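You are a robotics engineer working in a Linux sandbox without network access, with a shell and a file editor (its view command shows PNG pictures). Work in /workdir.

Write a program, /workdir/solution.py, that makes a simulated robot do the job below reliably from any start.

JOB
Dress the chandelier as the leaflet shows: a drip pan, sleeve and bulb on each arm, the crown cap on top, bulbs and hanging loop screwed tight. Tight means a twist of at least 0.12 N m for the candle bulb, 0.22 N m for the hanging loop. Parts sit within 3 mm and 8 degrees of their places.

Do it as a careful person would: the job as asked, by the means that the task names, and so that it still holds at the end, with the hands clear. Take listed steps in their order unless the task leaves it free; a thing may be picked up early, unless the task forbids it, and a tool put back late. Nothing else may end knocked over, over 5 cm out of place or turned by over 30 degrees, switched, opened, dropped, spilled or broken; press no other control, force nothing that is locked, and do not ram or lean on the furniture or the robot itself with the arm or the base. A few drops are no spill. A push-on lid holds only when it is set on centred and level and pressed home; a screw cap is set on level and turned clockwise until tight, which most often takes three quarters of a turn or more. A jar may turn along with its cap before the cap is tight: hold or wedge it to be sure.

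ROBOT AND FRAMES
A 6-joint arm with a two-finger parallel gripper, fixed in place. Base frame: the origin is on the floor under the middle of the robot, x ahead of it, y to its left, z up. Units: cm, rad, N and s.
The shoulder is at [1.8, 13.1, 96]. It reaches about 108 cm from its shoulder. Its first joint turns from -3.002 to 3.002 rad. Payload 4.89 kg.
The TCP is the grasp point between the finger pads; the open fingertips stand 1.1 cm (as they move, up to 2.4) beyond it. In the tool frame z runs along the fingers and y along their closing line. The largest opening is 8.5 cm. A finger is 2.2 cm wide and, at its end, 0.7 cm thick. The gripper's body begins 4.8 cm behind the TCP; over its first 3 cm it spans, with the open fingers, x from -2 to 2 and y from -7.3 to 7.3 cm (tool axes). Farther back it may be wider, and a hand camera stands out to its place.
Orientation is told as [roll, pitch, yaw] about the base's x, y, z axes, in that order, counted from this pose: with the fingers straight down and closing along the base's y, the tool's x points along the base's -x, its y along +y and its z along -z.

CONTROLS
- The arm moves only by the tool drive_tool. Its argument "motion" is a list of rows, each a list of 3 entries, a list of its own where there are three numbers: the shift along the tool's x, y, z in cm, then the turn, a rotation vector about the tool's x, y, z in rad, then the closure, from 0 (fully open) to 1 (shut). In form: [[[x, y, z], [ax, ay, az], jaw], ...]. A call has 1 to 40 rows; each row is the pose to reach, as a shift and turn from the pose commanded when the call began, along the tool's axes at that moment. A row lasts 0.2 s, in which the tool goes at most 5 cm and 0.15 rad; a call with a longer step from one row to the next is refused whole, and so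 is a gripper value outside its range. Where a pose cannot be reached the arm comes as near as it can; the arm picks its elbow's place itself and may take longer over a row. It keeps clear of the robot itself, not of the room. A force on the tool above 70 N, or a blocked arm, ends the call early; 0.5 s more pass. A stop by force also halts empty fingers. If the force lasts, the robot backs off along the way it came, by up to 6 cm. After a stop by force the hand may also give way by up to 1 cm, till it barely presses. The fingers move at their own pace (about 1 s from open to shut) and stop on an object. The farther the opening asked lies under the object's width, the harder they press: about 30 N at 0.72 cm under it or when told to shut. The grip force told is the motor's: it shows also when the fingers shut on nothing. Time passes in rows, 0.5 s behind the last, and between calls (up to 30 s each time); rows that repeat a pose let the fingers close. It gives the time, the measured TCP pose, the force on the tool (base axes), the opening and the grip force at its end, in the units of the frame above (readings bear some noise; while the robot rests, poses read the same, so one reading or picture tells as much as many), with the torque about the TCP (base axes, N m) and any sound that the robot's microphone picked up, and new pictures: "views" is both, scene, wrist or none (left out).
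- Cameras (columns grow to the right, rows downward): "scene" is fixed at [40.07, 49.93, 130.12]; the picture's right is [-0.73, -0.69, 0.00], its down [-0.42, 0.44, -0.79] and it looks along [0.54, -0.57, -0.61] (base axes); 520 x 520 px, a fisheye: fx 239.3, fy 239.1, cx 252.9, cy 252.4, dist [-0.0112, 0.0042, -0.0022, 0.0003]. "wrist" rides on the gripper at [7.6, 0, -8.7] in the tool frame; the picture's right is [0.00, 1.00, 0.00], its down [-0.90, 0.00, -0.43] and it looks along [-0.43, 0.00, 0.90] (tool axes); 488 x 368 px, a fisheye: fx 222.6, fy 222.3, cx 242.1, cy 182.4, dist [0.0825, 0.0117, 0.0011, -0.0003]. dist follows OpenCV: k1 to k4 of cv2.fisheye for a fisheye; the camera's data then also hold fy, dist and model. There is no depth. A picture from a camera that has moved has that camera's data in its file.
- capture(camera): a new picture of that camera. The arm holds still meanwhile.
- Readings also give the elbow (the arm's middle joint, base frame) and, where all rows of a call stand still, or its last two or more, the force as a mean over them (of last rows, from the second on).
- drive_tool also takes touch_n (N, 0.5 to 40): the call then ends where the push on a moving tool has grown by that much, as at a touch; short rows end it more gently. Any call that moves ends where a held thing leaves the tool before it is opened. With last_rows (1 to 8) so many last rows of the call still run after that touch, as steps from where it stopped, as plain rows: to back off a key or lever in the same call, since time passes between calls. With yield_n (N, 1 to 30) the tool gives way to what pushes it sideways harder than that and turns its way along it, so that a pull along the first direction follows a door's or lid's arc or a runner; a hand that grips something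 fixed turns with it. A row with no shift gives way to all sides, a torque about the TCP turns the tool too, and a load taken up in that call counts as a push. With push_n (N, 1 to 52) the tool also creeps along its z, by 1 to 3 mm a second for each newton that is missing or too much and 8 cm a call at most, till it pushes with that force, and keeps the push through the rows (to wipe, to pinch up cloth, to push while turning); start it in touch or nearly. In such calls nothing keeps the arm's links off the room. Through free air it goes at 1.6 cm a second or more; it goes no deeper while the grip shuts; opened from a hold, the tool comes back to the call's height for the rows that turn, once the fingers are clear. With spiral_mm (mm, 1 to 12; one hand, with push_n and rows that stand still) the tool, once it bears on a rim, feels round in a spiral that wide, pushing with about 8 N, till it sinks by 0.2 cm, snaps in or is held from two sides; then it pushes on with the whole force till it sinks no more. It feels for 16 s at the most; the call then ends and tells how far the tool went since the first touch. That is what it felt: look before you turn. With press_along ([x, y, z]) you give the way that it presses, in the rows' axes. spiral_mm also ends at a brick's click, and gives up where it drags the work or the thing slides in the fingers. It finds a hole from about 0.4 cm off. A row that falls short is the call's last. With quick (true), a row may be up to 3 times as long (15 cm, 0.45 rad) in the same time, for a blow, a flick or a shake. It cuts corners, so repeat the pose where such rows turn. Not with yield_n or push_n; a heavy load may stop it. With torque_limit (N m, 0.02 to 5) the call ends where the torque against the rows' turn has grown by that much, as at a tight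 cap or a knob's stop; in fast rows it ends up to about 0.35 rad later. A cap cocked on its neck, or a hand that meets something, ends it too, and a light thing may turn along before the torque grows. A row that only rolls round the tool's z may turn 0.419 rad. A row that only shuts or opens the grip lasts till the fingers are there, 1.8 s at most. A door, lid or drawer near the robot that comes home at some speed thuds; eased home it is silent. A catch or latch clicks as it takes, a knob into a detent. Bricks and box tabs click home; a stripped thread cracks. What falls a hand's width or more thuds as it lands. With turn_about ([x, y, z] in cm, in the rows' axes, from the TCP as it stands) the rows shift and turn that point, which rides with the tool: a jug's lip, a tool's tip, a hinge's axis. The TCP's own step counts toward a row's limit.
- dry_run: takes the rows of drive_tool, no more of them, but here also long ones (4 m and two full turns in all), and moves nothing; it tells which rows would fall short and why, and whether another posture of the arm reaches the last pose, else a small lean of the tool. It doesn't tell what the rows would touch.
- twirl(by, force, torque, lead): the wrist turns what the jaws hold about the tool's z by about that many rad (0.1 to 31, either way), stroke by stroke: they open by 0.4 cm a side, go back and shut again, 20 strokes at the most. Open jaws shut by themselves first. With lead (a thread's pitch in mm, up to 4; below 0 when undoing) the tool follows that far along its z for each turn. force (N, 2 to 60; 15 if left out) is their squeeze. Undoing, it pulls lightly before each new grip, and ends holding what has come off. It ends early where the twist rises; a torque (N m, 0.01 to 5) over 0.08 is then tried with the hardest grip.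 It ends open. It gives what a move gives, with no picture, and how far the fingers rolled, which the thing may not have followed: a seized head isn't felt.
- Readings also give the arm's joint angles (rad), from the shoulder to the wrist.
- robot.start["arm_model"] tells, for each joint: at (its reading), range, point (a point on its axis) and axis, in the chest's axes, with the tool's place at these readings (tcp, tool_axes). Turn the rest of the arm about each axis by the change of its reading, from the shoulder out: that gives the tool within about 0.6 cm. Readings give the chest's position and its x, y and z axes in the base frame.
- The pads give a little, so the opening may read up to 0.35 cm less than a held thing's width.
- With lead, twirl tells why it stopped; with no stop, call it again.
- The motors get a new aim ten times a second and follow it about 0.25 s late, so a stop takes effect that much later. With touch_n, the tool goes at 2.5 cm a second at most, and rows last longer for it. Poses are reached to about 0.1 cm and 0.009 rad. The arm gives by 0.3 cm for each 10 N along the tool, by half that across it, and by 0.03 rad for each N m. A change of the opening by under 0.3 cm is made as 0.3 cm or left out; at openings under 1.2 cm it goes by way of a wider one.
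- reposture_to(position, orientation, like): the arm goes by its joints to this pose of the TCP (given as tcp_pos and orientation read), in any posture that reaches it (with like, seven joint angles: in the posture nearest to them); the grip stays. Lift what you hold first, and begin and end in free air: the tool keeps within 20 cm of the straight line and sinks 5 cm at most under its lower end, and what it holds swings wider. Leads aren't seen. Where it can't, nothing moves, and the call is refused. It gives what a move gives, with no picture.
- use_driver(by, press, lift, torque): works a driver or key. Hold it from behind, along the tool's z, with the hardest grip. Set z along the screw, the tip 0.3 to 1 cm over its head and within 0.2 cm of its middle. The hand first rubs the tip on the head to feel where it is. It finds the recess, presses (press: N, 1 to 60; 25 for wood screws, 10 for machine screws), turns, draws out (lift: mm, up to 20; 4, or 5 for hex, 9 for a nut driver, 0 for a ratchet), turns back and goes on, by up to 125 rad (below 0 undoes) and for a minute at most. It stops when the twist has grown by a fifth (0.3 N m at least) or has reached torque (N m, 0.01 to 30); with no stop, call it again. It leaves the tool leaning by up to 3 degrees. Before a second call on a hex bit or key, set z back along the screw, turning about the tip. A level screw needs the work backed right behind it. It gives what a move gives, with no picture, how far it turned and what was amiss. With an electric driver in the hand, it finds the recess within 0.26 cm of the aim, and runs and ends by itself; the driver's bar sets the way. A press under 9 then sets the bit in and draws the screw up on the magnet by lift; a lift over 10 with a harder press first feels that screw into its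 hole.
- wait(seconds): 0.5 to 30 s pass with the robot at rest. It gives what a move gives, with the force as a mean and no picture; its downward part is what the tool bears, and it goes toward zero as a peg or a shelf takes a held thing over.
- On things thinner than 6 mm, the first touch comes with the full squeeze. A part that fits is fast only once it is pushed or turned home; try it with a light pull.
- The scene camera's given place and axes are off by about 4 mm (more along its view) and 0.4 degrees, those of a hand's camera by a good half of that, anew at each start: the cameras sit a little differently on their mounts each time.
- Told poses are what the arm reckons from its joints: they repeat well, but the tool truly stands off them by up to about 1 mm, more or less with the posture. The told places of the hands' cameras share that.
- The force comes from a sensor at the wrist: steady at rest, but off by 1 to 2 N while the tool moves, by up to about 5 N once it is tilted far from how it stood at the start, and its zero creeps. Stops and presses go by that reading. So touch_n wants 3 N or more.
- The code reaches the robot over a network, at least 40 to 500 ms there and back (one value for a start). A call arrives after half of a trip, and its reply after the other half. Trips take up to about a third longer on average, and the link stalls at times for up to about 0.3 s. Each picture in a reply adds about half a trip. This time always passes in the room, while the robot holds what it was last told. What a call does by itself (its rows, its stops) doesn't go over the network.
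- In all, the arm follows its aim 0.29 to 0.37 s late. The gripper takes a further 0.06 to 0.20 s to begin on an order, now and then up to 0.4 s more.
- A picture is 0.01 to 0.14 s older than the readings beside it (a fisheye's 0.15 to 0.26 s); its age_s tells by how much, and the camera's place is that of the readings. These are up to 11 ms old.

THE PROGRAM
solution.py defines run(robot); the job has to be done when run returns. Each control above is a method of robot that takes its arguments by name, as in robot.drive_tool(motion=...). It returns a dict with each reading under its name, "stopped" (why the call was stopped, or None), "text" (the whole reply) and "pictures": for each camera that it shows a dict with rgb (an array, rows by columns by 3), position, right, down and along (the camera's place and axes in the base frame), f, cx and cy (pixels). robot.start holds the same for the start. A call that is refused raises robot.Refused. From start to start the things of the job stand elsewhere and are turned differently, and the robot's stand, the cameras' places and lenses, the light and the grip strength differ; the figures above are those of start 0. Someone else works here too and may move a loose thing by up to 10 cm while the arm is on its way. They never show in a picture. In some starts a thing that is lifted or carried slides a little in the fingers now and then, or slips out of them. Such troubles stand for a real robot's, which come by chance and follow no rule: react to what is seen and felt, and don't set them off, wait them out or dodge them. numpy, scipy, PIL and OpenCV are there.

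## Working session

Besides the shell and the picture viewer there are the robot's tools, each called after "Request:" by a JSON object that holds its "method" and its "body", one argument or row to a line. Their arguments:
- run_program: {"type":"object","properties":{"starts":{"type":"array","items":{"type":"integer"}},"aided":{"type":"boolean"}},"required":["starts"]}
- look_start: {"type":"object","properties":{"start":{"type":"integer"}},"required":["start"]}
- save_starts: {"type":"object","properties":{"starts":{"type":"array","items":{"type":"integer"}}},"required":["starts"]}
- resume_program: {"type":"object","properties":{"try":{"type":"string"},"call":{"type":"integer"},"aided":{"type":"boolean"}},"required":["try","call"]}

Start 0 reads:
clock: 0.0
tcp_pos: [38.89, 24.71, 116.45]
orientation: [0.0, -0.002, 0.0]
contact_force: [0.0, 0.0, 0.0]
torque: [0.0, 0.0, 0.0]
gripper_width: 8.51
gripper_force: 0.0
joint angles: [0.312, -0.243, 0.0, 1.726, 1.487, 1.571, 0.312]
elbow: [-3.91, -2.5, 137.28]
chest position: [0.01, -0.01, 96.0]
chest axes: [[1.0, 0.0004, 0.0], [-0.0004, 1.0, 0.0], [0.0, 0.0, 1.0]]
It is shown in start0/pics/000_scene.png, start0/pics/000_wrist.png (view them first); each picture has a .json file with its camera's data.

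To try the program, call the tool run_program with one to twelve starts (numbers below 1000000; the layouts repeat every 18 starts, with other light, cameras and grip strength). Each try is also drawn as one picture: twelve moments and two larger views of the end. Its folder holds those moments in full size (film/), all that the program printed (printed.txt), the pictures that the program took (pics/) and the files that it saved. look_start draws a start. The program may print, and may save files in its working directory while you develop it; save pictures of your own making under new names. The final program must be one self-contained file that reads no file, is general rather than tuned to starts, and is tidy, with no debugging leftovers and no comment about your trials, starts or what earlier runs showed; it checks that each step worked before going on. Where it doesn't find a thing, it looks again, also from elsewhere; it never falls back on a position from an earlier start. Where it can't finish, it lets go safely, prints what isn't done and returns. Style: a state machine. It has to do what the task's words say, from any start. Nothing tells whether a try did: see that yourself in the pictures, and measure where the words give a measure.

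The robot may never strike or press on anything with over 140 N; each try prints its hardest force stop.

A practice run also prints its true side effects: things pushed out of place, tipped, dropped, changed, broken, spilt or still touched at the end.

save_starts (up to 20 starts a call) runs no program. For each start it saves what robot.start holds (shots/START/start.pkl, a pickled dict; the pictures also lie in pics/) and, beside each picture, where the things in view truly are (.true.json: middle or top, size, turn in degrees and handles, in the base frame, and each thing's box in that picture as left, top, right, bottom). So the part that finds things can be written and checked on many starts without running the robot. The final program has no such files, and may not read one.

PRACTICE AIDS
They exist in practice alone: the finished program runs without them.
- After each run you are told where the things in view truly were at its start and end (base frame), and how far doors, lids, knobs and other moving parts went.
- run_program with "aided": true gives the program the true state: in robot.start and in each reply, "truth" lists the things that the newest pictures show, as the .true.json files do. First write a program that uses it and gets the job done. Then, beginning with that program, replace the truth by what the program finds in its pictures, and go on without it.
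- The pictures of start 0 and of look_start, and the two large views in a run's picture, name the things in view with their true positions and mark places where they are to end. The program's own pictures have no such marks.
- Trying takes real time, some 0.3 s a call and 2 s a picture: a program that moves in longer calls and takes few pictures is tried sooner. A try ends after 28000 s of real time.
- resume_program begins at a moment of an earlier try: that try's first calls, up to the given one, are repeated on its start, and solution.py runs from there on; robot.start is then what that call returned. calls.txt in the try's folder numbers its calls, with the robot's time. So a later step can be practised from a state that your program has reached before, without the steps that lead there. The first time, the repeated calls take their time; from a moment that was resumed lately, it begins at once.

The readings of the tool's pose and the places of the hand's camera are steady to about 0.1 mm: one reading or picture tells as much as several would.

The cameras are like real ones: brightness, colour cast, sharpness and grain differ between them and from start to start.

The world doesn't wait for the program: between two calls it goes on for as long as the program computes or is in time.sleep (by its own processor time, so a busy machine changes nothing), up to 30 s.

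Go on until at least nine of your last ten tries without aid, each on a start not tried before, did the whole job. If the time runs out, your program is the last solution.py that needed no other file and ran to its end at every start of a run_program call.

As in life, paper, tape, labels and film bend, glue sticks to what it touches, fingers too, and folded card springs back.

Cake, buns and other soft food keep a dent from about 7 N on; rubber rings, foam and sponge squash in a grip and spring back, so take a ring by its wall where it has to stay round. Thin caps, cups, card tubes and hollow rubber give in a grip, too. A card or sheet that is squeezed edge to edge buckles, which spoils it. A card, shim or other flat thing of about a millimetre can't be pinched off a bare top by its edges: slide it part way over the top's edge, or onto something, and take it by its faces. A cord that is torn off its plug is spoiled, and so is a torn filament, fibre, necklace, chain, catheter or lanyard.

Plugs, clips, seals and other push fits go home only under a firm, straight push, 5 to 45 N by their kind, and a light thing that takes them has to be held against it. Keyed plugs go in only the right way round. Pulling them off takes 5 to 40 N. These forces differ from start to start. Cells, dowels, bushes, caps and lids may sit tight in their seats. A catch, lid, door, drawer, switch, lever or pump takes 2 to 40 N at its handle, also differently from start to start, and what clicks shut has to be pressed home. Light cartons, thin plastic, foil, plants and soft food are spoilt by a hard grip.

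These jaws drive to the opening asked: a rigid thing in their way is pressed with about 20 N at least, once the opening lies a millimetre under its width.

```bash
cd /workdir; ls -laR . | head -50; cat start0/pics/*.json; nproc; python3 -c "import cv2, scipy, numpy; print(cv2.__version__, scipy.__version__, numpy.__version__)"; pip list 2>/dev/null
```

```text
.:
total 16
drwxr-xr-x  4 agent agent 4096 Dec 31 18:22 .
drwxr-xr-x 22 root  root  4096 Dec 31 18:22 ..
drwxr-xr-x  2 agent agent 4096 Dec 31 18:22 pics
drwxr-xr-x  3 agent agent 4096 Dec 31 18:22 start0

./pics:
total 8
drwxr-xr-x 2 agent agent 4096 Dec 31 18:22 .
drwxr-xr-x 4 agent agent 4096 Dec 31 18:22 ..

./start0:
total 12
drwxr-xr-x 3 agent agent 4096 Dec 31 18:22 .
drwxr-xr-x 4 agent agent 4096 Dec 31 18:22 ..
drwxr-xr-x 2 agent agent 4096 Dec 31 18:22 pics

./start0/pics:
total 596
drwxr-xr-x 2 agent agent   4096 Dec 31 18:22 .
drwxr-xr-x 3 agent agent   4096 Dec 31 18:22 ..
-rw-r--r-- 1 agent agent    274 Jan  1  1970 000_scene.json
-rw-r--r-- 1 agent agent 362805 Jan  1  1970 000_scene.png
-rw-r--r-- 1 agent agent    270 Jan  1  1970 000_wrist.json
-rw-r--r-- 1 agent agent 229016 Jan  1  1970 000_wrist.png
{"position": [40.07, 49.93, 130.12], "right": [-0.7252, -0.6885, 0.0], "down": [-0.4222, 0.4447, -0.7899], "along": [0.5439, -0.5729, -0.6132], "f": 239.3, "cx": 252.9, "cy": 252.4, "fy": 239.1, "dist": [-0.0112, 0.0042, -0.0022, 0.0003], "model": "fisheye", "age_s": 0.226}{"position": [31.35, 24.63, 125.14], "right": [-0.0018, 1.0, -0.0007], "down": [0.9022, 0.0021, 0.4313], "along": [0.4313, 0.0001, -0.9022], "f": 222.6, "cx": 242.1, "cy": 182.4, "fy": 222.3, "dist": [0.0825, 0.0117, 0.0011, -0.0003], "model": "fisheye", "age_s": 0.233}2
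4.12.0 1.16.1 2.3.5
```

View /workdir/start0/pics/000_scene.png

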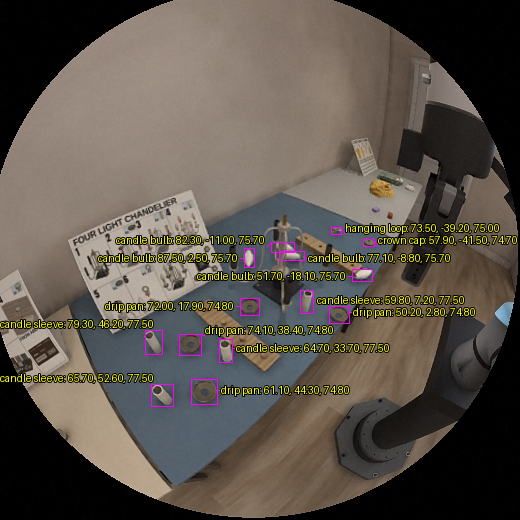

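View /workdir/start0/pics/000_wrist.png

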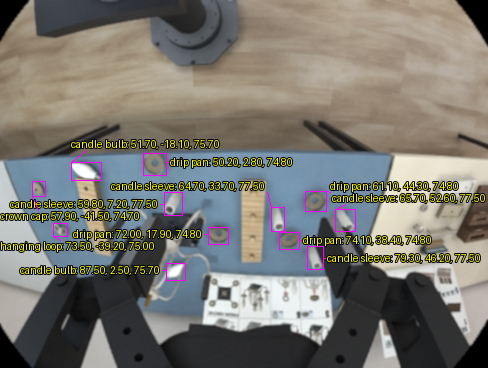

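Request:
{"method": "save_starts", "body": {
  "starts": [0,1,2,3,4,5,6,7,8,9,10,11,12,13,14,15,16,17]
}}

```text
shots/0: start.pkl, pics/000_scene.true.json, pics/000_wrist.true.json
shots/1: start.pkl, pics/000_scene.true.json, pics/000_wrist.true.json
shots/2: start.pkl, pics/000_scene.true.json, pics/000_wrist.true.json
shots/3: start.pkl, pics/000_scene.true.json, pics/000_wrist.true.json
shots/4: start.pkl, pics/000_scene.true.json, pics/000_wrist.true.json
shots/5: start.pkl, pics/000_scene.true.json, pics/000_wrist.true.json
shots/6: start.pkl, pics/000_scene.true.json, pics/000_wrist.true.json
shots/7: start.pkl, pics/000_scene.true.json, pics/000_wrist.true.json
shots/8: start.pkl, pics/000_scene.true.json, pics/000_wrist.true.json
shots/9: start.pkl, pics/000_scene.true.json, pics/000_wrist.true.json
shots/10: start.pkl, pics/000_scene.true.json, pics/000_wrist.true.json
shots/11: start.pkl, pics/000_scene.true.json, pics/000_wrist.true.json
shots/12: start.pkl, pics/000_scene.true.json, pics/000_wrist.true.json
shots/13: start.pkl, pics/000_scene.true.json, pics/000_wrist.true.json
shots/14: start.pkl, pics/000_scene.true.json, pics/000_wrist.true.json
shots/15: start.pkl, pics/000_scene.true.json, pics/000_wrist.true.json
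shots/16: start.pkl, pics/000_scene.true.json, pics/000_wrist.true.json
shots/17: start.pkl, pics/000_scene.true.json, pics/000_wrist.true.json
```

Request:
{"method": "look_start", "body": {
  "start": 1
}}

```text
clock: 0.0
tcp_pos: [55.91, -3.94, 119.2]
orientation: [0.0, 0.0, 0.0]
contact_force: [0.0, 0.0, 0.0]
torque: [0.0, 0.0, 0.0]
gripper_width: 8.53
gripper_force: 0.1
joint angles: [-0.349, -0.016, 0.0, 1.461, 1.445, 1.571, -0.351]
elbow: [5.59, 0.88, 138.49]
chest position: [-0.0, -0.0, 96.0]
chest axes: [[1.0, 0.0, 0.0], [0.0, 1.0, 0.0], [0.0, 0.0, 1.0]]
pictures: runs/002_start1/pics/000_scene.png, runs/002_start1/pics/000_wrist.png
```

View /workdir/runs/002_start1/pics/000_scene.png

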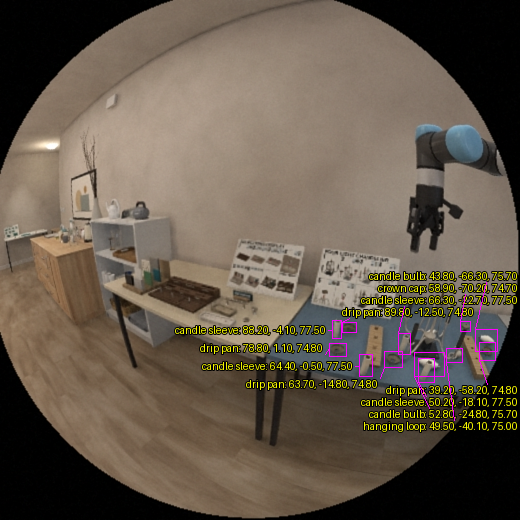

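View /workdir/runs/002_start1/pics/000_wrist.png

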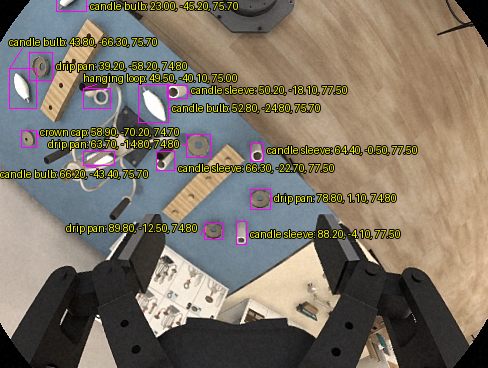

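```bash
cd /workdir; mkdir -p dev; cat > dev/sheet.py <<'E'
import pickle, numpy as np, cv2, json
for cam in ['scene','wrist']:
  for part in range(2):
    ims=[]
    for i in range(part*9,part*9+9):
        s=pickle.load(open(f'shots/{i}/start.pkl','rb'))
        p=s['pictures'][cam]
        im=p['rgb'][:,:,::-1].copy()
        im=cv2.resize(im,(520,520 if cam=='scene' else 390))
        cv2.putText(im,str(i),(5,25),0,0.9,(0,255,255),2)
        ims.append(im)
    cv2.imwrite(f'dev/sheet_{cam}{part}.png',np.vstack([np.hstack(ims[k*3:k*3+3]) for k in range(3)]))
for i in range(18):
    s=pickle.load(open(f'shots/{i}/start.pkl','rb'))
    print(i,s['tcp_pos'],s['orientation'],s['chest position'],[ (c,p['rgb'].shape,p['f'],p.get('model'),np.round(p['position'],1)) for c,p in s['pictures'].items()])
E
python3 dev/sheet.py; python3 -c "
import importlib
for m in ['torch','sklearn','skimage','matplotlib','numba','mujoco','jax','onnxruntime']:
    try: importlib.import_module(m); print(m,'ok')
    except Exception as e: print(m,'no')
"; which gcc g++ cc clang
```

```text
0 [38.89, 24.71, 116.45] [0.0, -0.002, 0.0] [0.01, -0.01, 96.0] [('scene', (520, 520, 3), 239.3, 'fisheye', array([ 40.1,  49.9, 130.1])), ('wrist', (368, 488, 3), 222.6, 'fisheye', array([ 31.4,  24.6, 125.1]))]
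1 [55.91, -3.94, 119.2] [0.0, 0.0, 0.0] [-0.0, -0.0, 96.0] [('scene', (520, 520, 3), 239.3, 'fisheye', array([ 22.1,  50. , 130.2])), ('wrist', (368, 488, 3), 222.6, 'fisheye', array([ 48.4,  -4. , 127.9]))]
2 [26.51, -39.31, 123.7] [0.0, 0.0, 0.0] [-0.01, -0.01, 96.01] [('scene', (520, 520, 3), 239.3, 'fisheye', array([ 40. , -49.9, 130.1])), ('wrist', (368, 488, 3), 222.6, 'fisheye', array([ 19. , -39.4, 132.4]))]
3 [56.83, -2.07, 119.3] [-0.002, -0.004, 0.002] [-0.01, -0.0, 96.01] [('scene', (520, 520, 3), 239.3, 'fisheye', array([ 22. ,  64.9, 146.1])), ('wrist', (368, 488, 3), 222.6, 'fisheye', array([ 49.1,  -2.1, 128. ]))]
4 [54.2, -14.36, 117.21] [0.0, 0.0, -0.002] [-0.01, -0.01, 96.0] [('scene', (520, 520, 3), 239.3, 'fisheye', array([ 40. , -50. , 146.1])), ('wrist', (368, 488, 3), 222.6, 'fisheye', array([ 46.7, -14.3, 125.9]))]
5 [43.54, -2.17, 122.31] [0.0, 0.0, 0.0] [0.02, 0.0, 96.0] [('scene', (520, 520, 3), 239.3, 'fisheye', array([ 40.1,  50. , 146.1])), ('wrist', (368, 488, 3), 222.6, 'fisheye', array([ 36. ,  -2.1, 131.1]))]
6 [54.22, -14.35, 117.95] [0.0, 0.0, 0.0] [-0.0, 0.01, 96.0] [('scene', (520, 520, 3), 239.3, 'fisheye', array([  5. , -50. , 146.1])), ('wrist', (368, 488, 3), 222.6, 'fisheye', array([ 46.5, -14.4, 126.7]))]
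7 [16.7, -44.41, 120.55] [0.0, 0.0, 0.0] [-0.02, -0.0, 96.02] [('scene', (520, 520, 3), 239.3, 'fisheye', array([ 22.1, -65. , 146.1])), ('wrist', (368, 488, 3), 222.6, 'fisheye', array([  9.2, -44.4, 129.3]))]
8 [43.96, 17.71, 126.11] [0.002, 0.0, -0.002] [-0.0, 0.01, 95.99] [('scene', (520, 520, 3), 239.3, 'fisheye', array([  5.1, -50. , 129.9])), ('wrist', (368, 488, 3), 222.6, 'fisheye', array([ 36.3,  17.7, 134.8]))]
9 [6.79, 46.04, 121.18] [0.0, 0.0, 0.0] [0.01, -0.02, 96.01] [('scene', (520, 520, 3), 239.3, 'fisheye', array([ 40.1, -64.9, 146.2])), ('wrist', (368, 488, 3), 222.6, 'fisheye', array([ -0.7,  46.1, 129.9]))]
10 [44.13, -34.1, 121.61] [0.0, 0.0, 0.0] [0.02, 0.01, 96.01] [('scene', (520, 520, 3), 239.3, 'fisheye', array([ 22. , -65. , 146.1])), ('wrist', (368, 488, 3), 222.6, 'fisheye', array([ 36.6, -34.1, 130.3]))]
11 [46.36, -31.48, 120.83] [-0.002, 0.0, 0.001] [-0.01, -0.0, 96.0] [('scene', (520, 520, 3), 239.3, 'fisheye', array([ 39.9,  49.9, 146.1])), ('wrist', (368, 488, 3), 222.6, 'fisheye', array([ 38.9, -31.5, 129.6]))]
12 [49.89, -24.52, 121.35] [0.0, 0.0, 0.0] [0.02, -0.0, 95.99] [('scene', (520, 520, 3), 239.3, 'fisheye', array([  5.1, -50. , 146.2])), ('wrist', (368, 488, 3), 222.6, 'fisheye', array([ 42.4, -24.6, 130.1]))]
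13 [48.96, -18.55, 120.31] [-0.002, 0.0, 0.0] [0.01, -0.0, 96.0] [('scene', (520, 520, 3), 239.3, 'fisheye', array([ 40.1,  49.9, 130.2])), ('wrist', (368, 488, 3), 222.6, 'fisheye', array([ 41.4, -18.4, 129. ]))]
14 [41.73, -37.39, 117.91] [0.0, 0.0, 0.0] [-0.01, -0.01, 95.99] [('scene', (520, 520, 3), 239.3, 'fisheye', array([ 22. ,  49.9, 146.1])), ('wrist', (368, 488, 3), 222.6, 'fisheye', array([ 34.1, -37.4, 126.6]))]
15 [44.69, -33.84, 119.75] [0.0, 0.0, 0.002] [0.01, -0.01, 96.02] [('scene', (520, 520, 3), 239.3, 'fisheye', array([ 40. , -65. , 146.1])), ('wrist', (368, 488, 3), 222.6, 'fisheye', array([ 37.1, -33.8, 128.5]))]
16 [48.16, -28.67, 119.29] [0.0, 0.0, 0.0] [-0.0, 0.01, 95.99] [('scene', (520, 520, 3), 239.3, 'fisheye', array([  5. , -49.9, 146.1])), ('wrist', (368, 488, 3), 222.6, 'fisheye', array([ 40.5, -28.7, 128. ]))]
17 [13.15, -43.91, 116.97] [0.002, 0.0, 0.0] [-0.01, 0.03, 96.01] [('scene', (520, 520, 3), 239.3, 'fisheye', array([  5. , -64.9, 146.1])), ('wrist', (368, 488, 3), 222.6, 'fisheye', array([  5.7, -43.9, 125.7]))]
torch no
sklearn no
skimage no
matplotlib no
numba no
mujoco ok
jax no
onnxruntime nowhich: no gcc in (/usr/local/sbin:/usr/local/bin:/usr/sbin:/usr/bin:/sbin:/bin)
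which: no g++ in (/usr/local/sbin:/usr/local/bin:/usr/sbin:/usr/bin:/sbin:/bin)
which: no cc in (/usr/local/sbin:/usr/local/bin:/usr/sbin:/usr/bin:/sbin:/bin)
which: no clang in (/usr/local/sbin:/usr/local/bin:/usr/sbin:/usr/bin:/sbin:/bin)
```

View /workdir/dev/sheet_wrist0.png

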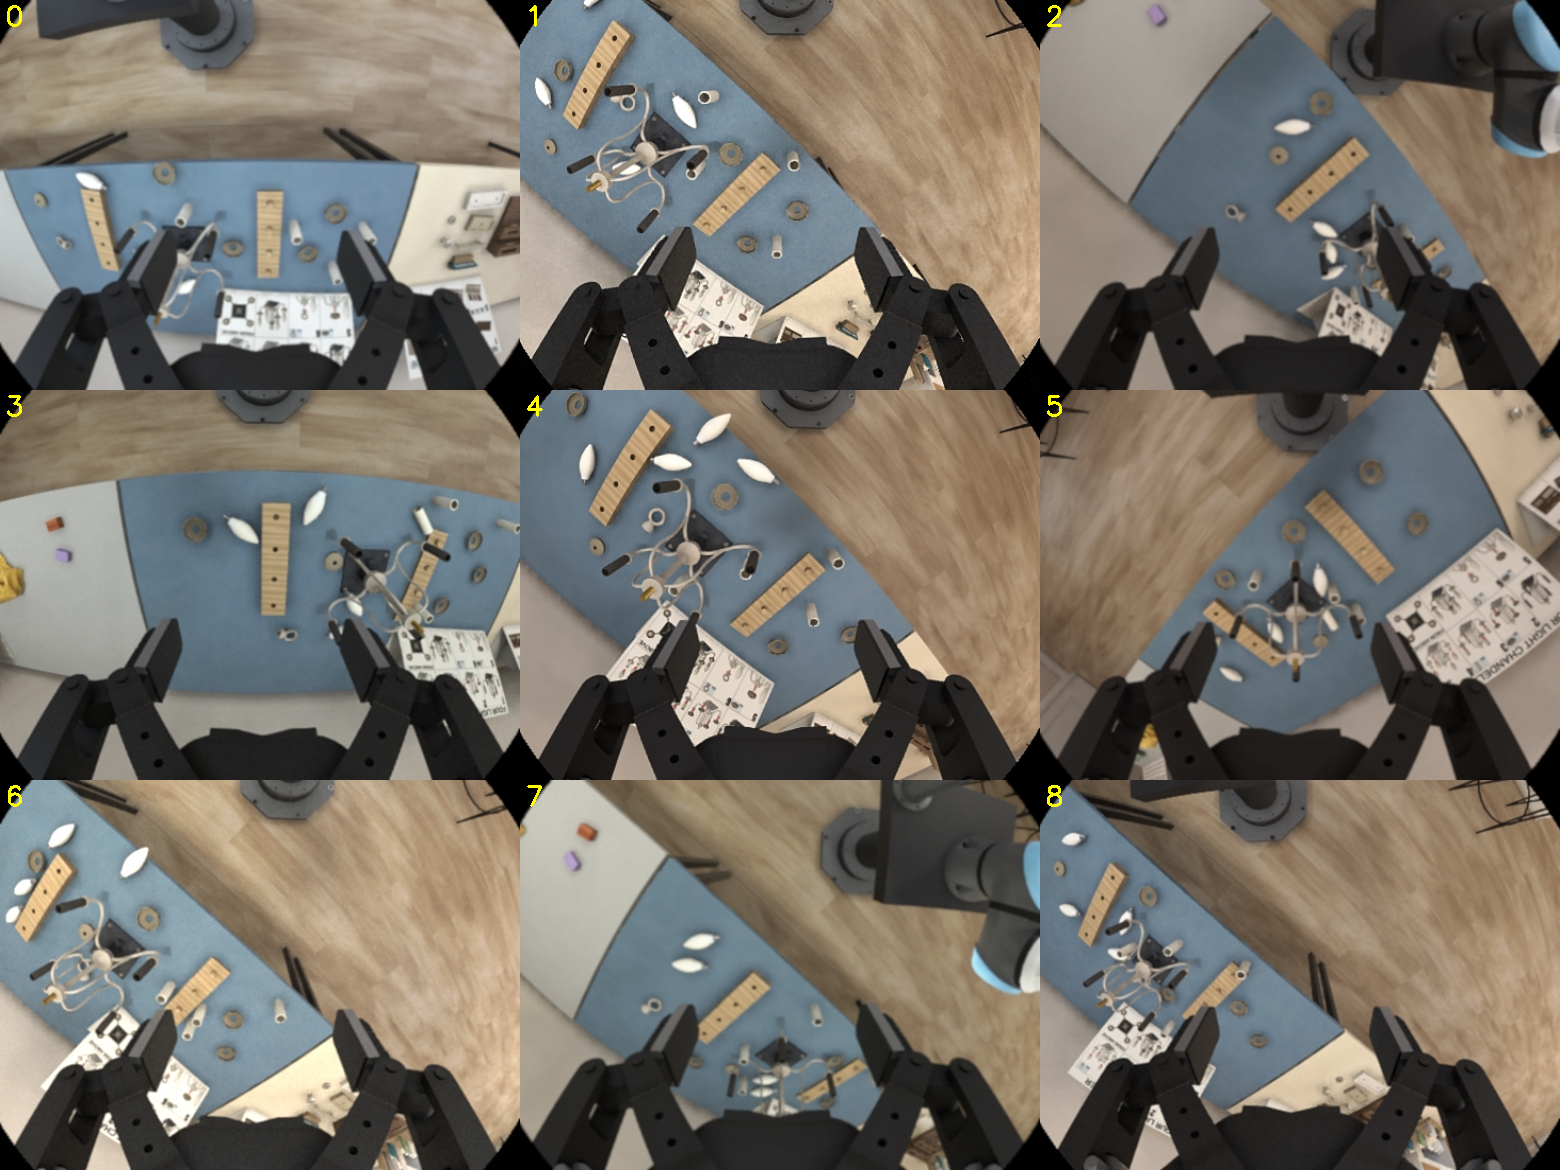

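View /workdir/dev/sheet_wrist1.png

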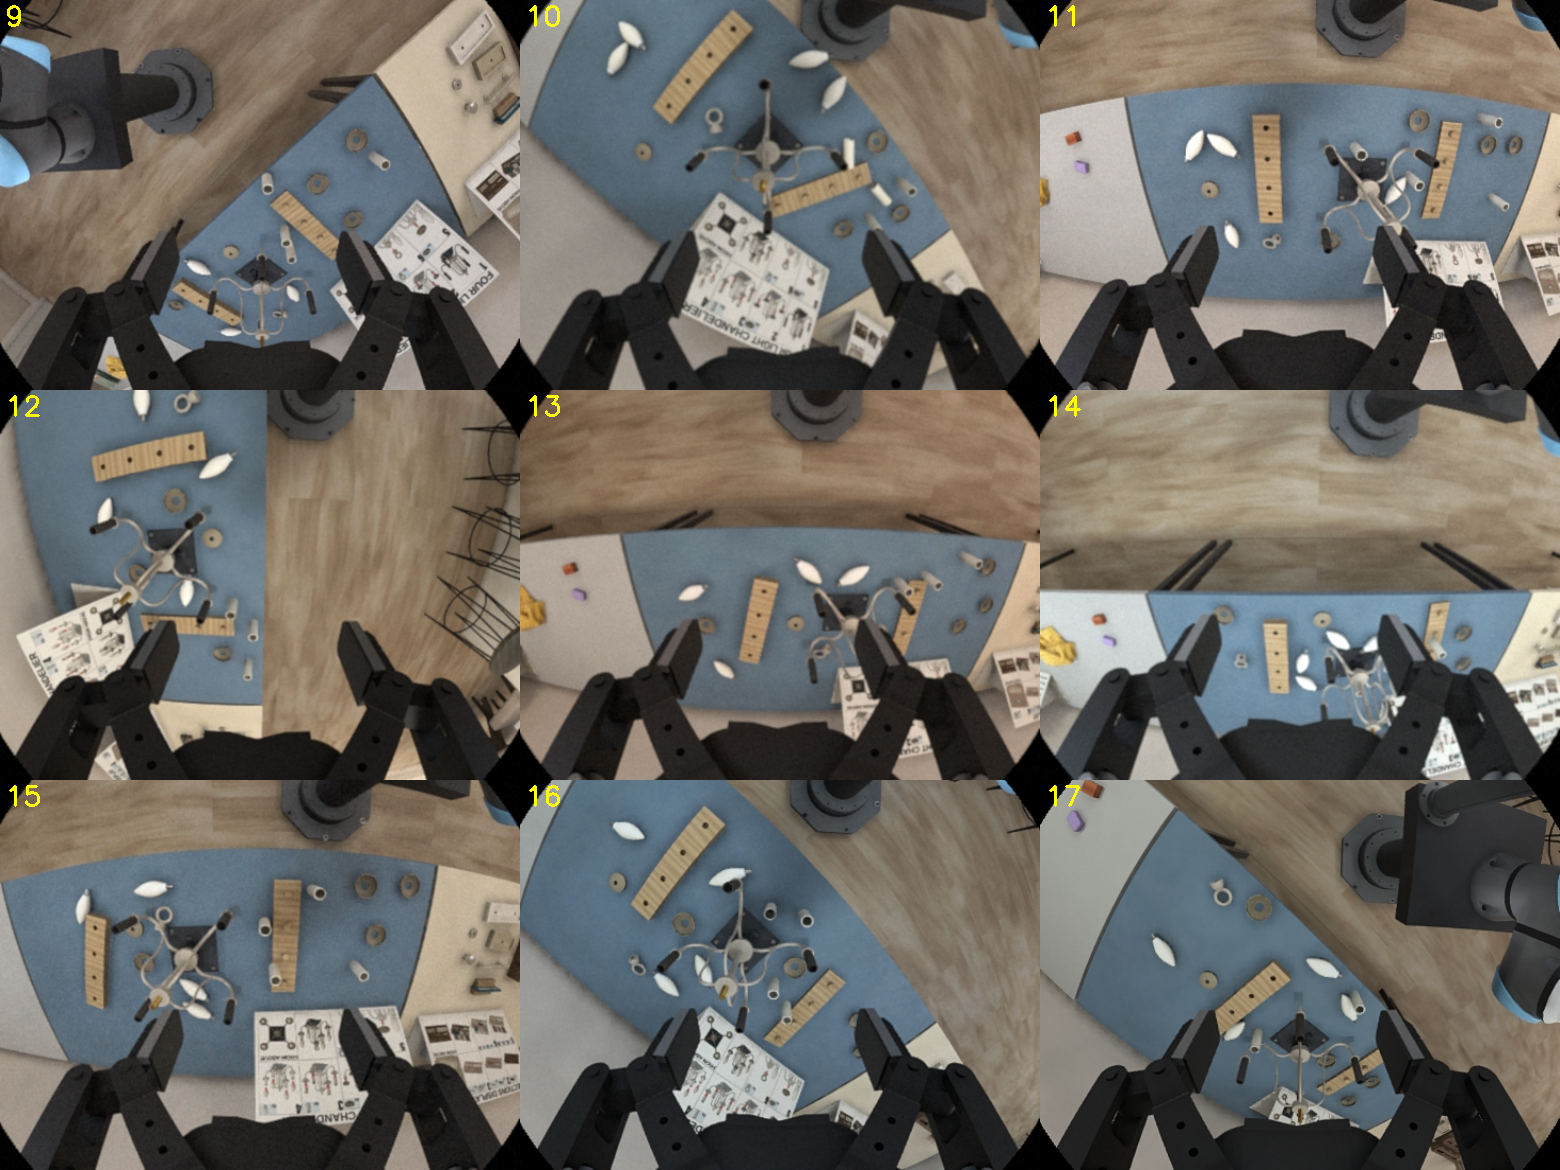

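View /workdir/dev/sheet_scene0.png

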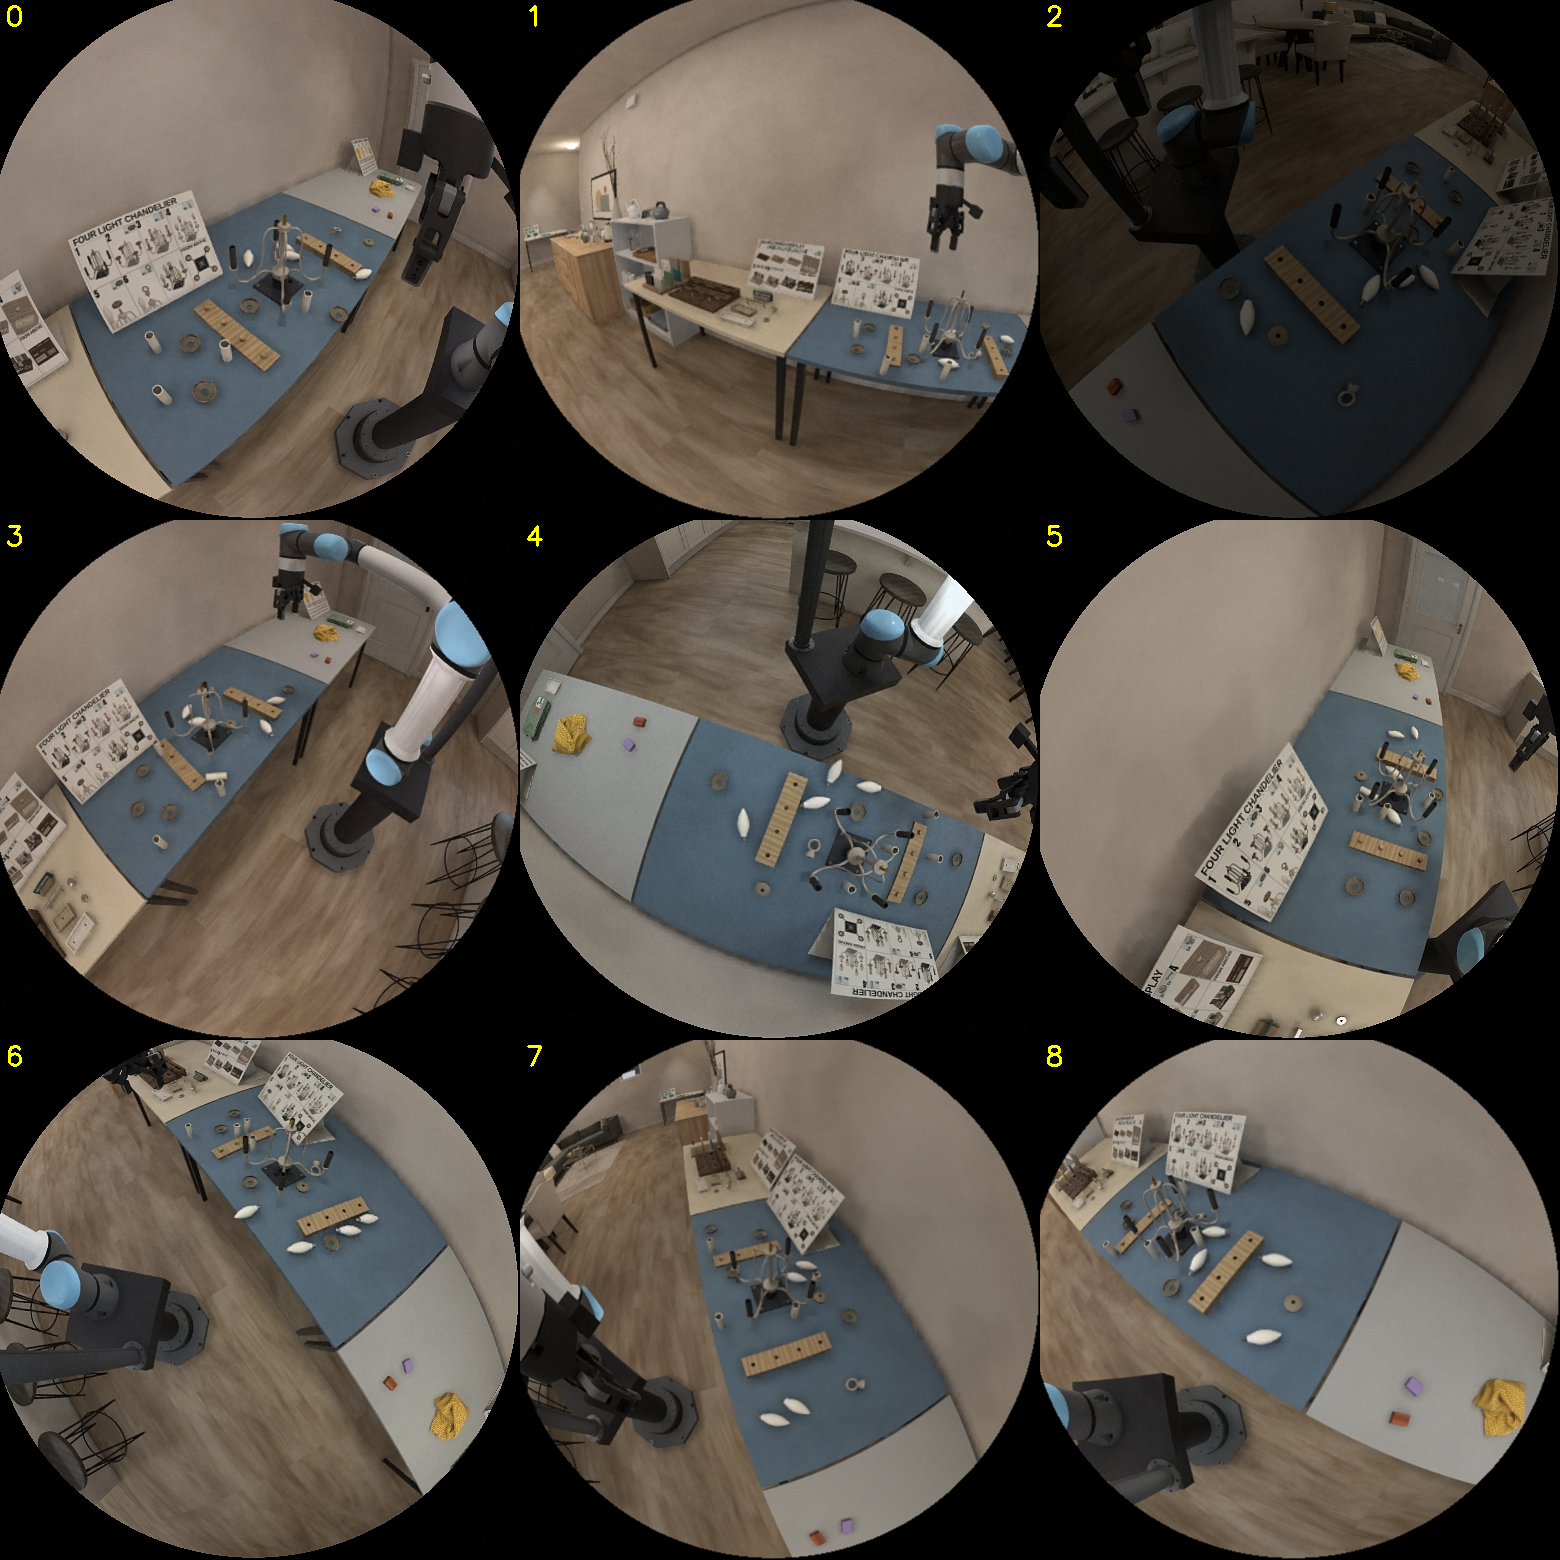

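```bash
cd /workdir; cat > dev/truth.py <<'E'
import json
def truth(i,root='shots'):
    T={}
    for c in ['scene','wrist']:
        for t in json.load(open(f'/workdir/{root}/{i}/pics/000_{c}.true.json'))['things']:
            T[(t['name'],tuple(t['centre']))]=t
    return sorted(T.values(),key=lambda t:t['name'])
if __name__=='__main__':
  for i in range(18):
    T=truth(i)
    print(i,len(T),' '.join(f"{t['name'].split()[1][:2]}({t['centre'][0]:.0f},{t['centre'][1]:.0f},{t['centre'][2]:.1f}|{t['tilt']})" for t in T))
  print(set((t['name'],tuple(t['size'])) for i in range(18) for t in truth(i)))
E
python3 dev/truth.py
```

```text
0 14 bu(82,-11,75.7|90) bu(52,-18,75.7|90) bu(77,-9,75.7|90) bu(88,2,75.7|90) sl(66,53,77.5|0) sl(65,34,77.5|0) sl(60,7,77.5|0) sl(79,46,77.5|0) ca(58,-42,74.7|0) pa(74,38,74.8|0) pa(61,44,74.8|0) pa(72,18,74.8|0) pa(50,3,74.8|0) lo(74,-39,75.0|103)
1 14 bu(53,-25,75.7|90) bu(66,-43,75.7|90) bu(44,-66,75.7|90) bu(23,-45,75.7|90) sl(88,-4,77.5|0) sl(64,-0,77.5|0) sl(66,-23,77.5|0) sl(50,-18,77.5|0) ca(59,-70,74.7|0) pa(90,-12,74.8|0) pa(64,-15,74.8|0) pa(79,1,74.8|0) pa(39,-58,74.8|0) lo(50,-40,75.0|103)
2 14 bu(58,-32,75.7|90) bu(75,-28,75.7|90) bu(28,-40,75.7|90) bu(67,-29,75.7|90) sl(69,-5,77.5|0) sl(85,-20,77.5|0) sl(93,12,77.5|0) sl(58,-7,77.5|0) ca(36,-44,74.7|0) pa(80,15,74.8|0) pa(72,-14,74.8|0) pa(96,4,74.8|0) pa(23,-34,74.8|0) lo(53,-58,75.0|103)
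3 14 bu(80,23,75.7|90) bu(89,21,75.7|90) bu(61,-6,75.7|90) bu(55,10,75.7|90) sl(57,38,75.1|90) sl(52,42,77.5|0) sl(55,68,77.5|0) sl(82,44,78.7|0) ca(69,16,74.7|0) pa(71,65,74.8|0) pa(82,54,74.8|0) pa(61,58,74.8|0) pa(61,-17,74.8|0) lo(91,6,75.0|103)
4 14 bu(36,-27,75.7|90) bu(40,-59,75.7|90) bu(46,-18,75.7|90) bu(42,-37,75.7|90) sl(70,-38,77.5|0) sl(78,-6,77.5|0) sl(64,-2,77.5|0) sl(66,-21,77.5|0) ca(60,-62,74.7|0) pa(91,-14,74.8|0) pa(87,6,74.8|0) pa(50,-26,74.8|0) pa(25,-60,74.8|0) lo(54,-42,75.0|103)
5 14 bu(77,-9,75.7|90) bu(97,-24,75.7|90) bu(95,-36,75.7|90) bu(61,4,75.7|90) sl(70,14,77.5|0) sl(74,7,75.1|90) sl(60,-13,77.5|0) sl(64,7,77.5|0) ca(82,5,74.7|0) pa(34,15,74.8|0) pa(46,28,74.8|0) pa(49,-3,74.8|0) pa(61,-21,74.8|0) lo(82,-29,75.0|103)
6 14 bu(35,-60,75.7|90) bu(45,-76,75.7|90) bu(44,-41,75.7|90) bu(52,-83,75.7|90) sl(75,-37,77.5|0) sl(82,-29,77.5|0) sl(86,-32,77.5|0) sl(80,-9,77.5|0) ca(59,-58,74.7|0) pa(85,-21,74.8|0) pa(98,-24,74.8|0) pa(57,-40,74.8|0) pa(39,-70,74.8|0) lo(70,-62,75.0|103)
7 14 bu(32,-67,75.7|90) bu(26,-63,75.7|90) bu(75,-48,75.7|90) bu(82,-50,75.7|90) sl(74,-11,77.5|0) sl(46,-34,77.5|0) sl(61,-54,77.5|0) sl(76,-56,77.5|0) ca(72,-60,74.7|0) pa(85,-2,74.8|0) pa(67,-26,74.8|0) pa(91,-25,74.8|0) pa(68,-72,74.8|0) lo(46,-82,75.0|103)
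8 14 bu(58,-38,75.7|90) bu(48,-32,75.7|90) bu(42,-54,75.7|90) bu(22,-46,75.7|90) sl(85,-26,77.5|0) sl(56,-16,77.5|0) sl(56,-32,77.5|0) sl(63,3,77.5|0) ca(29,-56,74.7|0) pa(91,5,74.8|0) pa(72,-24,74.8|0) pa(77,-0,74.8|0) pa(42,-23,74.8|0) lo(68,-32,75.0|103)
9 14 bu(86,35,75.7|90) bu(66,7,75.7|90) bu(50,27,75.7|90) bu(63,58,75.7|90) sl(21,48,77.5|0) sl(15,76,77.5|0) sl(42,55,77.5|0) sl(37,53,77.5|0) ca(45,38,74.7|0) pa(23,61,74.8|0) pa(11,70,74.8|0) pa(34,73,74.8|0) pa(71,16,74.8|0) lo(75,54,75.0|103)
10 14 bu(31,-27,75.7|90) bu(38,-22,75.7|90) bu(28,-72,75.7|90) bu(23,-67,75.7|90) sl(71,-8,77.5|0) sl(52,-17,75.1|90) sl(63,-7,75.1|90) sl(60,-1,77.5|0) ca(51,-69,74.7|0) pa(49,-10,74.8|0) pa(70,1,74.8|0) pa(74,-16,74.8|0) pa(12,-51,74.8|0) lo(44,-49,75.0|103)
11 14 bu(52,-57,75.7|90) bu(78,-50,75.7|90) bu(64,-6,75.7|90) bu(52,-49,75.7|90) sl(43,17,77.5|0) sl(60,-2,77.5|0) sl(53,-18,77.5|0) sl(66,29,77.5|0) ca(64,-55,74.7|0) pa(45,-2,74.8|0) pa(49,32,74.8|0) pa(50,21,74.8|0) pa(80,-22,74.8|0) lo(81,-39,75.0|103)
12 14 bu(24,-50,75.7|90) bu(70,-44,75.7|90) bu(40,-34,75.7|90) bu(50,-63,75.7|90) sl(82,-55,78.7|0) sl(81,-26,77.5|0) sl(97,-28,77.5|0) sl(74,-32,77.5|0) ca(56,-36,74.7|0) pa(66,-57,74.8|0) pa(93,-36,74.8|0) pa(93,-58,74.8|0) pa(47,-44,74.8|0) lo(25,-40,75.0|103)
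13 14 bu(63,-11,75.7|90) bu(69,-41,75.7|90) bu(98,-36,75.7|90) bu(65,0,75.7|90) sl(65,22,77.5|0) sl(82,12,77.5|0) sl(59,34,77.5|0) sl(67,14,77.5|0) ca(80,-14,74.7|0) pa(61,44,74.8|0) pa(83,41,74.8|0) pa(75,50,74.8|0) pa(81,-40,74.8|0) lo(91,-6,75.0|103)
14 14 bu(84,-36,75.7|90) bu(94,-34,75.7|90) bu(76,-26,75.7|90) bu(78,-16,75.7|90) sl(78,3,78.7|0) sl(96,-6,77.5|0) sl(92,-19,78.3|0) sl(83,-12,77.5|0) ca(70,-31,74.7|0) pa(76,15,74.8|0) pa(91,21,74.8|0) pa(85,-6,74.8|0) pa(68,-57,74.8|0) lo(86,-55,75.0|103)
15 14 bu(67,-50,75.7|90) bu(74,-50,75.7|90) bu(44,-78,75.7|90) bu(41,-58,75.7|90) sl(42,-22,77.5|0) sl(61,-9,77.5|0) sl(50,-32,77.5|0) sl(61,-30,78.7|0) ca(50,-65,74.7|0) pa(39,2,74.8|0) pa(52,-5,74.8|0) pa(40,-9,74.8|0) pa(60,-64,74.8|0) lo(48,-56,75.0|103)
16 14 bu(30,-62,75.7|90) bu(65,-47,75.7|90) bu(42,-39,75.7|90) bu(68,-58,75.7|90) sl(76,-26,77.5|0) sl(50,-30,77.5|0) sl(51,-23,77.5|0) sl(68,-30,77.5|0) ca(42,-67,74.7|0) pa(81,-6,74.8|0) pa(93,-2,74.8|0) pa(64,-24,74.8|0) pa(53,-51,74.8|0) lo(64,-66,75.0|103)
17 14 bu(23,-77,75.7|90) bu(40,-31,75.7|90) bu(28,-38,75.7|90) bu(47,-62,75.7|90) sl(49,-17,77.5|0) sl(36,-30,77.5|0) sl(49,-55,77.5|0) sl(65,-5,77.5|0) ca(32,-66,74.7|0) pa(70,-19,74.8|0) pa(81,-26,74.8|0) pa(59,-35,74.8|0) pa(14,-52,74.8|0) lo(11,-60,75.0|103)
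{('candle bulb', (3.5, 3.5, 9.7)), ('crown cap', (4.8, 4.8, 1.5)), ('candle sleeve', (2.5, 2.5, 7.1)), ('drip pan', (5.6, 5.6, 1.6)), ('hanging loop', (4.4, 2.6, 6.0))}
```

```bash
cd /workdir; cat > dev/base.py <<'E'
import math, pickle
import numpy as np, cv2
from scipy.spatial.transform import Rotation as Rot
R0=np.diag([-1.,1.,-1.])
def rot_of(o): return Rot.from_euler('xyz',o).as_matrix()@R0
def ori_of(R): return Rot.from_matrix(R@R0).as_euler('xyz')
def frame(z,x):
    z=np.array(z,float);z/=np.linalg.norm(z);x=np.array(x,float);x-=z*(x@z);x/=np.linalg.norm(x)
    return np.column_stack([x,np.cross(z,x),z])
class Arm:
    def __init__(s,robot):
        s.r=robot;s.last=robot.start;s.p=np.array(s.last['tcp_pos'],float);s.R=rot_of(s.last['orientation']);s.jaw=0.;s.shots=[]
    def take(s,rep):
        s.last=rep;s.p=np.array(rep['tcp_pos'],float);s.R=rot_of(rep['orientation']);return rep
    def go(s,p=None,R=None,jaw=None,step=4.5,turn=.14,hold=1,**k):
        p=s.p if p is None else np.array(p,float);R=s.R if R is None else R
        if jaw is not None:s.jaw=jaw
        d=s.R.T@(p-s.p);w=Rot.from_matrix(s.R.T@R).as_rotvec()
        n=max(1,math.ceil(np.linalg.norm(d)/step),math.ceil(np.linalg.norm(w)/turn))
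        if n+hold>40:
            s.go(s.p+(p-s.p)/2,s.R@Rot.from_rotvec(w/2).as_matrix(),step=step,turn=turn,hold=0,**k)
            return s.go(p,R,step=step,turn=turn,hold=hold,**k)
        rows=[[list(map(float,d*i/n)),list(map(float,w*i/n)),s.jaw] for i in range(1,n+1)]
        rows+=[rows[-1]]*hold
        return s.take(s.r.drive_tool(motion=rows,**k))
    def snap(s,cam='wrist',tag=''):
        rep=s.r.capture(camera=cam);p=dict(rep['pictures'][cam]);p['tag']=tag;p['tcp']=s.p.copy();p['R']=s.R.copy();p['truth']=rep.get('truth');s.shots.append(p);return p
    def save(s):
        pickle.dump(s.shots,open('shots.pkl','wb'))
    def aim(s,target,dist,az,el):
        "camera at dist from target, looking along azimuth az, el below the horizon"
        a=np.array([math.cos(az)*math.cos(el),math.sin(az)*math.cos(el),-math.sin(el)])
        e=el+math.asin(.4313)
        z=np.array([math.cos(az)*math.cos(e),math.sin(az)*math.cos(e),-math.sin(e)])
        x=np.array([-math.cos(az)*math.sin(e),-math.sin(az)*math.sin(e),-math.cos(e)])
        R=frame(z,x);c=np.array(target)-a*dist
        return c-R@np.array([7.6,0,-8.7]),R
    def aim_up(s,target,dist,az,el):
        "the same, the camera above the fingers"
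        a=np.array([math.cos(az)*math.cos(el),math.sin(az)*math.cos(el),-math.sin(el)])
        e=el-math.asin(.4313)
        z=np.array([math.cos(az)*math.cos(e),math.sin(az)*math.cos(e),-math.sin(e)])
        x=np.array([math.cos(az)*math.sin(e),math.sin(az)*math.sin(e),math.cos(e)])
        R=frame(z,x);c=np.array(target)-a*dist
        return c-R@np.array([7.6,0,-8.7]),R
E
cat > dev/e1.py <<'E'
def run(robot):
    A=Arm(robot)
    print([k for k in robot.start]); print(dir(robot))
    for p in [(65,25,118),(80,25,115),(85,30,108),(85,15,108),(85,40,108),(70,0,122),(70,-30,118)]:
        r=A.go(p,R0); print(r['text']); A.snap()
    A.snap('scene')
    print(robot.dry_run(motion=[[[0,0,30],[0,0,0],0],[[-40,0,30],[0,0,0],0],[[0,0,30],[0,1.5,0],0]]))
    A.save()
E
cat dev/base.py dev/e1.py > solution.py
```

```text
(no output)
```

Request:
{"method": "run_program", "body": {
  "starts": [0],
  "aided": true
}}

```text
start 0: the program ran to its end; ended at 22 s after 16 calls; force stops 0; side effects: none; picture: runs/003_start0/film.png
truly, at the start (base frame, cm): drip pan middle [74.1, 38.4, 74.8], turned 22.0 degrees; candle sleeve middle [65.7, 52.6, 77.5], turned 155.0 degrees; drip pan middle [61.1, 44.3, 74.8], turned 63.0 degrees; candle sleeve middle [64.7, 33.7, 77.5], turned 41.0 degrees; drip pan middle [72.0, 17.9, 74.8], turned -120.0 degrees; candle sleeve middle [59.8, 7.2, 77.5], turned 122.0 degrees; drip pan middle [50.2, 2.8, 74.8], turned -33.0 degrees; candle sleeve middle [79.3, 46.2, 77.5], turned 66.0 degrees; crown cap middle [57.9, -41.5, 74.7], turned -30.0 degrees; candle bulb middle [82.3, -11.0, 75.7], turned 140.0 degrees; candle bulb middle [51.7, -18.1, 75.7], turned 154.0 degrees; candle bulb middle [77.1, -8.8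, 75.7], turned 31.0 degrees; candle bulb middle [87.5, 2.5, 75.7], turned 97.0 degrees; hanging loop middle [73.5, -39.2, 75.0], turned -5.0 degrees
truly, at the end (base frame, cm): drip pan middle [74.1, 38.4, 74.8], turned 22.0 degrees; candle sleeve middle [65.7, 52.6, 77.5], turned 155.0 degrees; drip pan middle [61.1, 44.3, 74.8], turned 63.0 degrees; candle sleeve middle [64.7, 33.7, 77.5], turned 41.0 degrees; drip pan middle [72.0, 17.9, 74.8], turned -120.0 degrees; candle sleeve middle [59.8, 7.2, 77.5], turned 122.0 degrees; drip pan middle [50.2, 2.8, 74.8], turned -33.0 degrees; candle sleeve middle [79.3, 46.2, 77.5], turned 66.0 degrees; crown cap middle [57.9, -41.5, 74.7], turned -30.0 degrees; candle bulb middle [82.3, -11.0, 75.7], turned 140.0 degrees; candle bulb middle [51.7, -18.1, 75.7], turned 154.0 degrees; candle bulb middle [77.1, -8.8, 75.7], turned 31.0 degrees; candle bulb middle [87.5, 2.5, 75.7], turned 97.0 degrees; hanging loop middle [73.5, -39.2, 75.0], turned -5.0 degrees; bulb block middle [67.7, -20.2, 75.3], turned -96.0 degrees
s z of: [3.665, -2.443]
chest position: [0.01, -0.01, 96.0]
chest axes: [[1.0, -0.0001, 0.0], [0.0001, 1.0, 0.0], [0.0, 0.0, 1.0]]
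{'stopped': None, 'text': 'would fall short: row 2, 3 (row 2: joint 3 at its end (1 is at the shoulder); short by 17.9 cm and 0.0 rad; no clear posture reaches the last pose from here)', 'would fall short': 'row 2, 3 (row 2: joint 3 at its end (1 is at the shoulder); short by 17.9 cm and 0.0 rad; no clear posture reaches the last pose from here)', 'truth': [{'name': 'drip pan', 'centre': [74.1, 38.4, 74.8], 'size': [5.6, 5.6, 1.6], 'yaw': 22.0, 'tilt': 0, 'foot_top_z': [74.0, 75.6]}, {'name': 'candle sleeve', 'centre': [65.7, 52.6, 77.5], 'size': [2.5, 2.5, 7.1], 'yaw': 155.0, 'tilt': 0, 'foot_top_z': [74.0, 81.1]}, {'name': 'drip pan', 'centre': [61.1, 44.3, 74.8], 'size': [5.6, 5.6, 1.6], 'yaw': 63.0, 'tilt': 0, 'foot_top_z': [74.0, 75.6]}, {'name': 'candle sleeve', 'centre': [64.7, 33.7, 77.5], 'size': [2.5, 2.5, 7.1], 'yaw': 41.0, 'tilt': 0, 'foot_top_z': [74.0, 81.1]}, {'name': 'drip pan', 'centre': [72.0, 17.9, 74.8], 'size': [5.6, 5.6, 1.6], 'yaw': -120.0, 'tilt': 0, 'foot_top_z': [74.0, 75.6]}, {'name': 'candle sleeve', 'centre': [59.8, 7.2, 77.5], 'size': [2.5, 2.5, 7.1], 'yaw': 122.0, 'tilt': 0, 'foot_top_z': [74.0, 81.1]}, {'name': 'drip pan', 'centre': [50.2, 2.8, 74.8], 'size': [5.6, 5.6, 1.6], 'yaw': -33.0, 'tilt': 0, 'foot_top_z': [74.0, 75.6]}, {'name': 'candle sleeve', 'centre': [79.3, 46.2, 77.5], 'size': [2.5, 2.5, 7.1], 'yaw': 66.0, 'tilt': 0, 'foot_top_z': [74.0, 81.1]}, {'name': 'crown cap', 'centre': [57.9, -41.5, 74.7], 'size': [4.8, 4.8, 1.5], 'yaw': -30.0, 'tilt': 0, 'foot_top_z': [74.0, 75.5]}, {'name': 'candle bulb', 'centre': [82.3, -11.0, 75.7], 'size': [3.5, 3.5, 9.7], 'yaw': 140.0, 'tilt': 90, 'foot_top_z': [74.0, 77.5]}, {'name': 'candle bulb', 'centre': [51.7, -18.1, 75.7], 'size': [3.5, 3.5, 9.7], 'yaw': 154.0, 'tilt': 90, 'foot_top_z':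 [73.7, 77.8]}, {'name': 'candle bulb', 'centre': [77.1, -8.8, 75.7], 'size': [3.5, 3.5, 9.7], 'yaw': 31.0, 'tilt': 90, 'foot_top_z': [74.0, 77.5]}, {'name': 'candle bulb', 'centre': [87.5, 2.5, 75.7], 'size': [3.5, 3.5, 9.7], 'yaw': 97.0, 'tilt': 90, 'foot_top_z': [74.0, 77.5]}, {'name': 'hanging loop', 'centre': [73.5, -39.2, 75.0], 'size': [4.4, 2.6, 6.0], 'yaw': -5.0, 'tilt': 103, 'foot_top_z': [73.0, 76.9]}, {'name': 'bulb block', 'centre': [67.7, -20.2, 75.3], 'size': [6.0, 28.0, 2.6], 'yaw': -96.0, 'tilt': 0, 'foot_top_z': [74.0, 76.6]}], 'pictures': {}}
```

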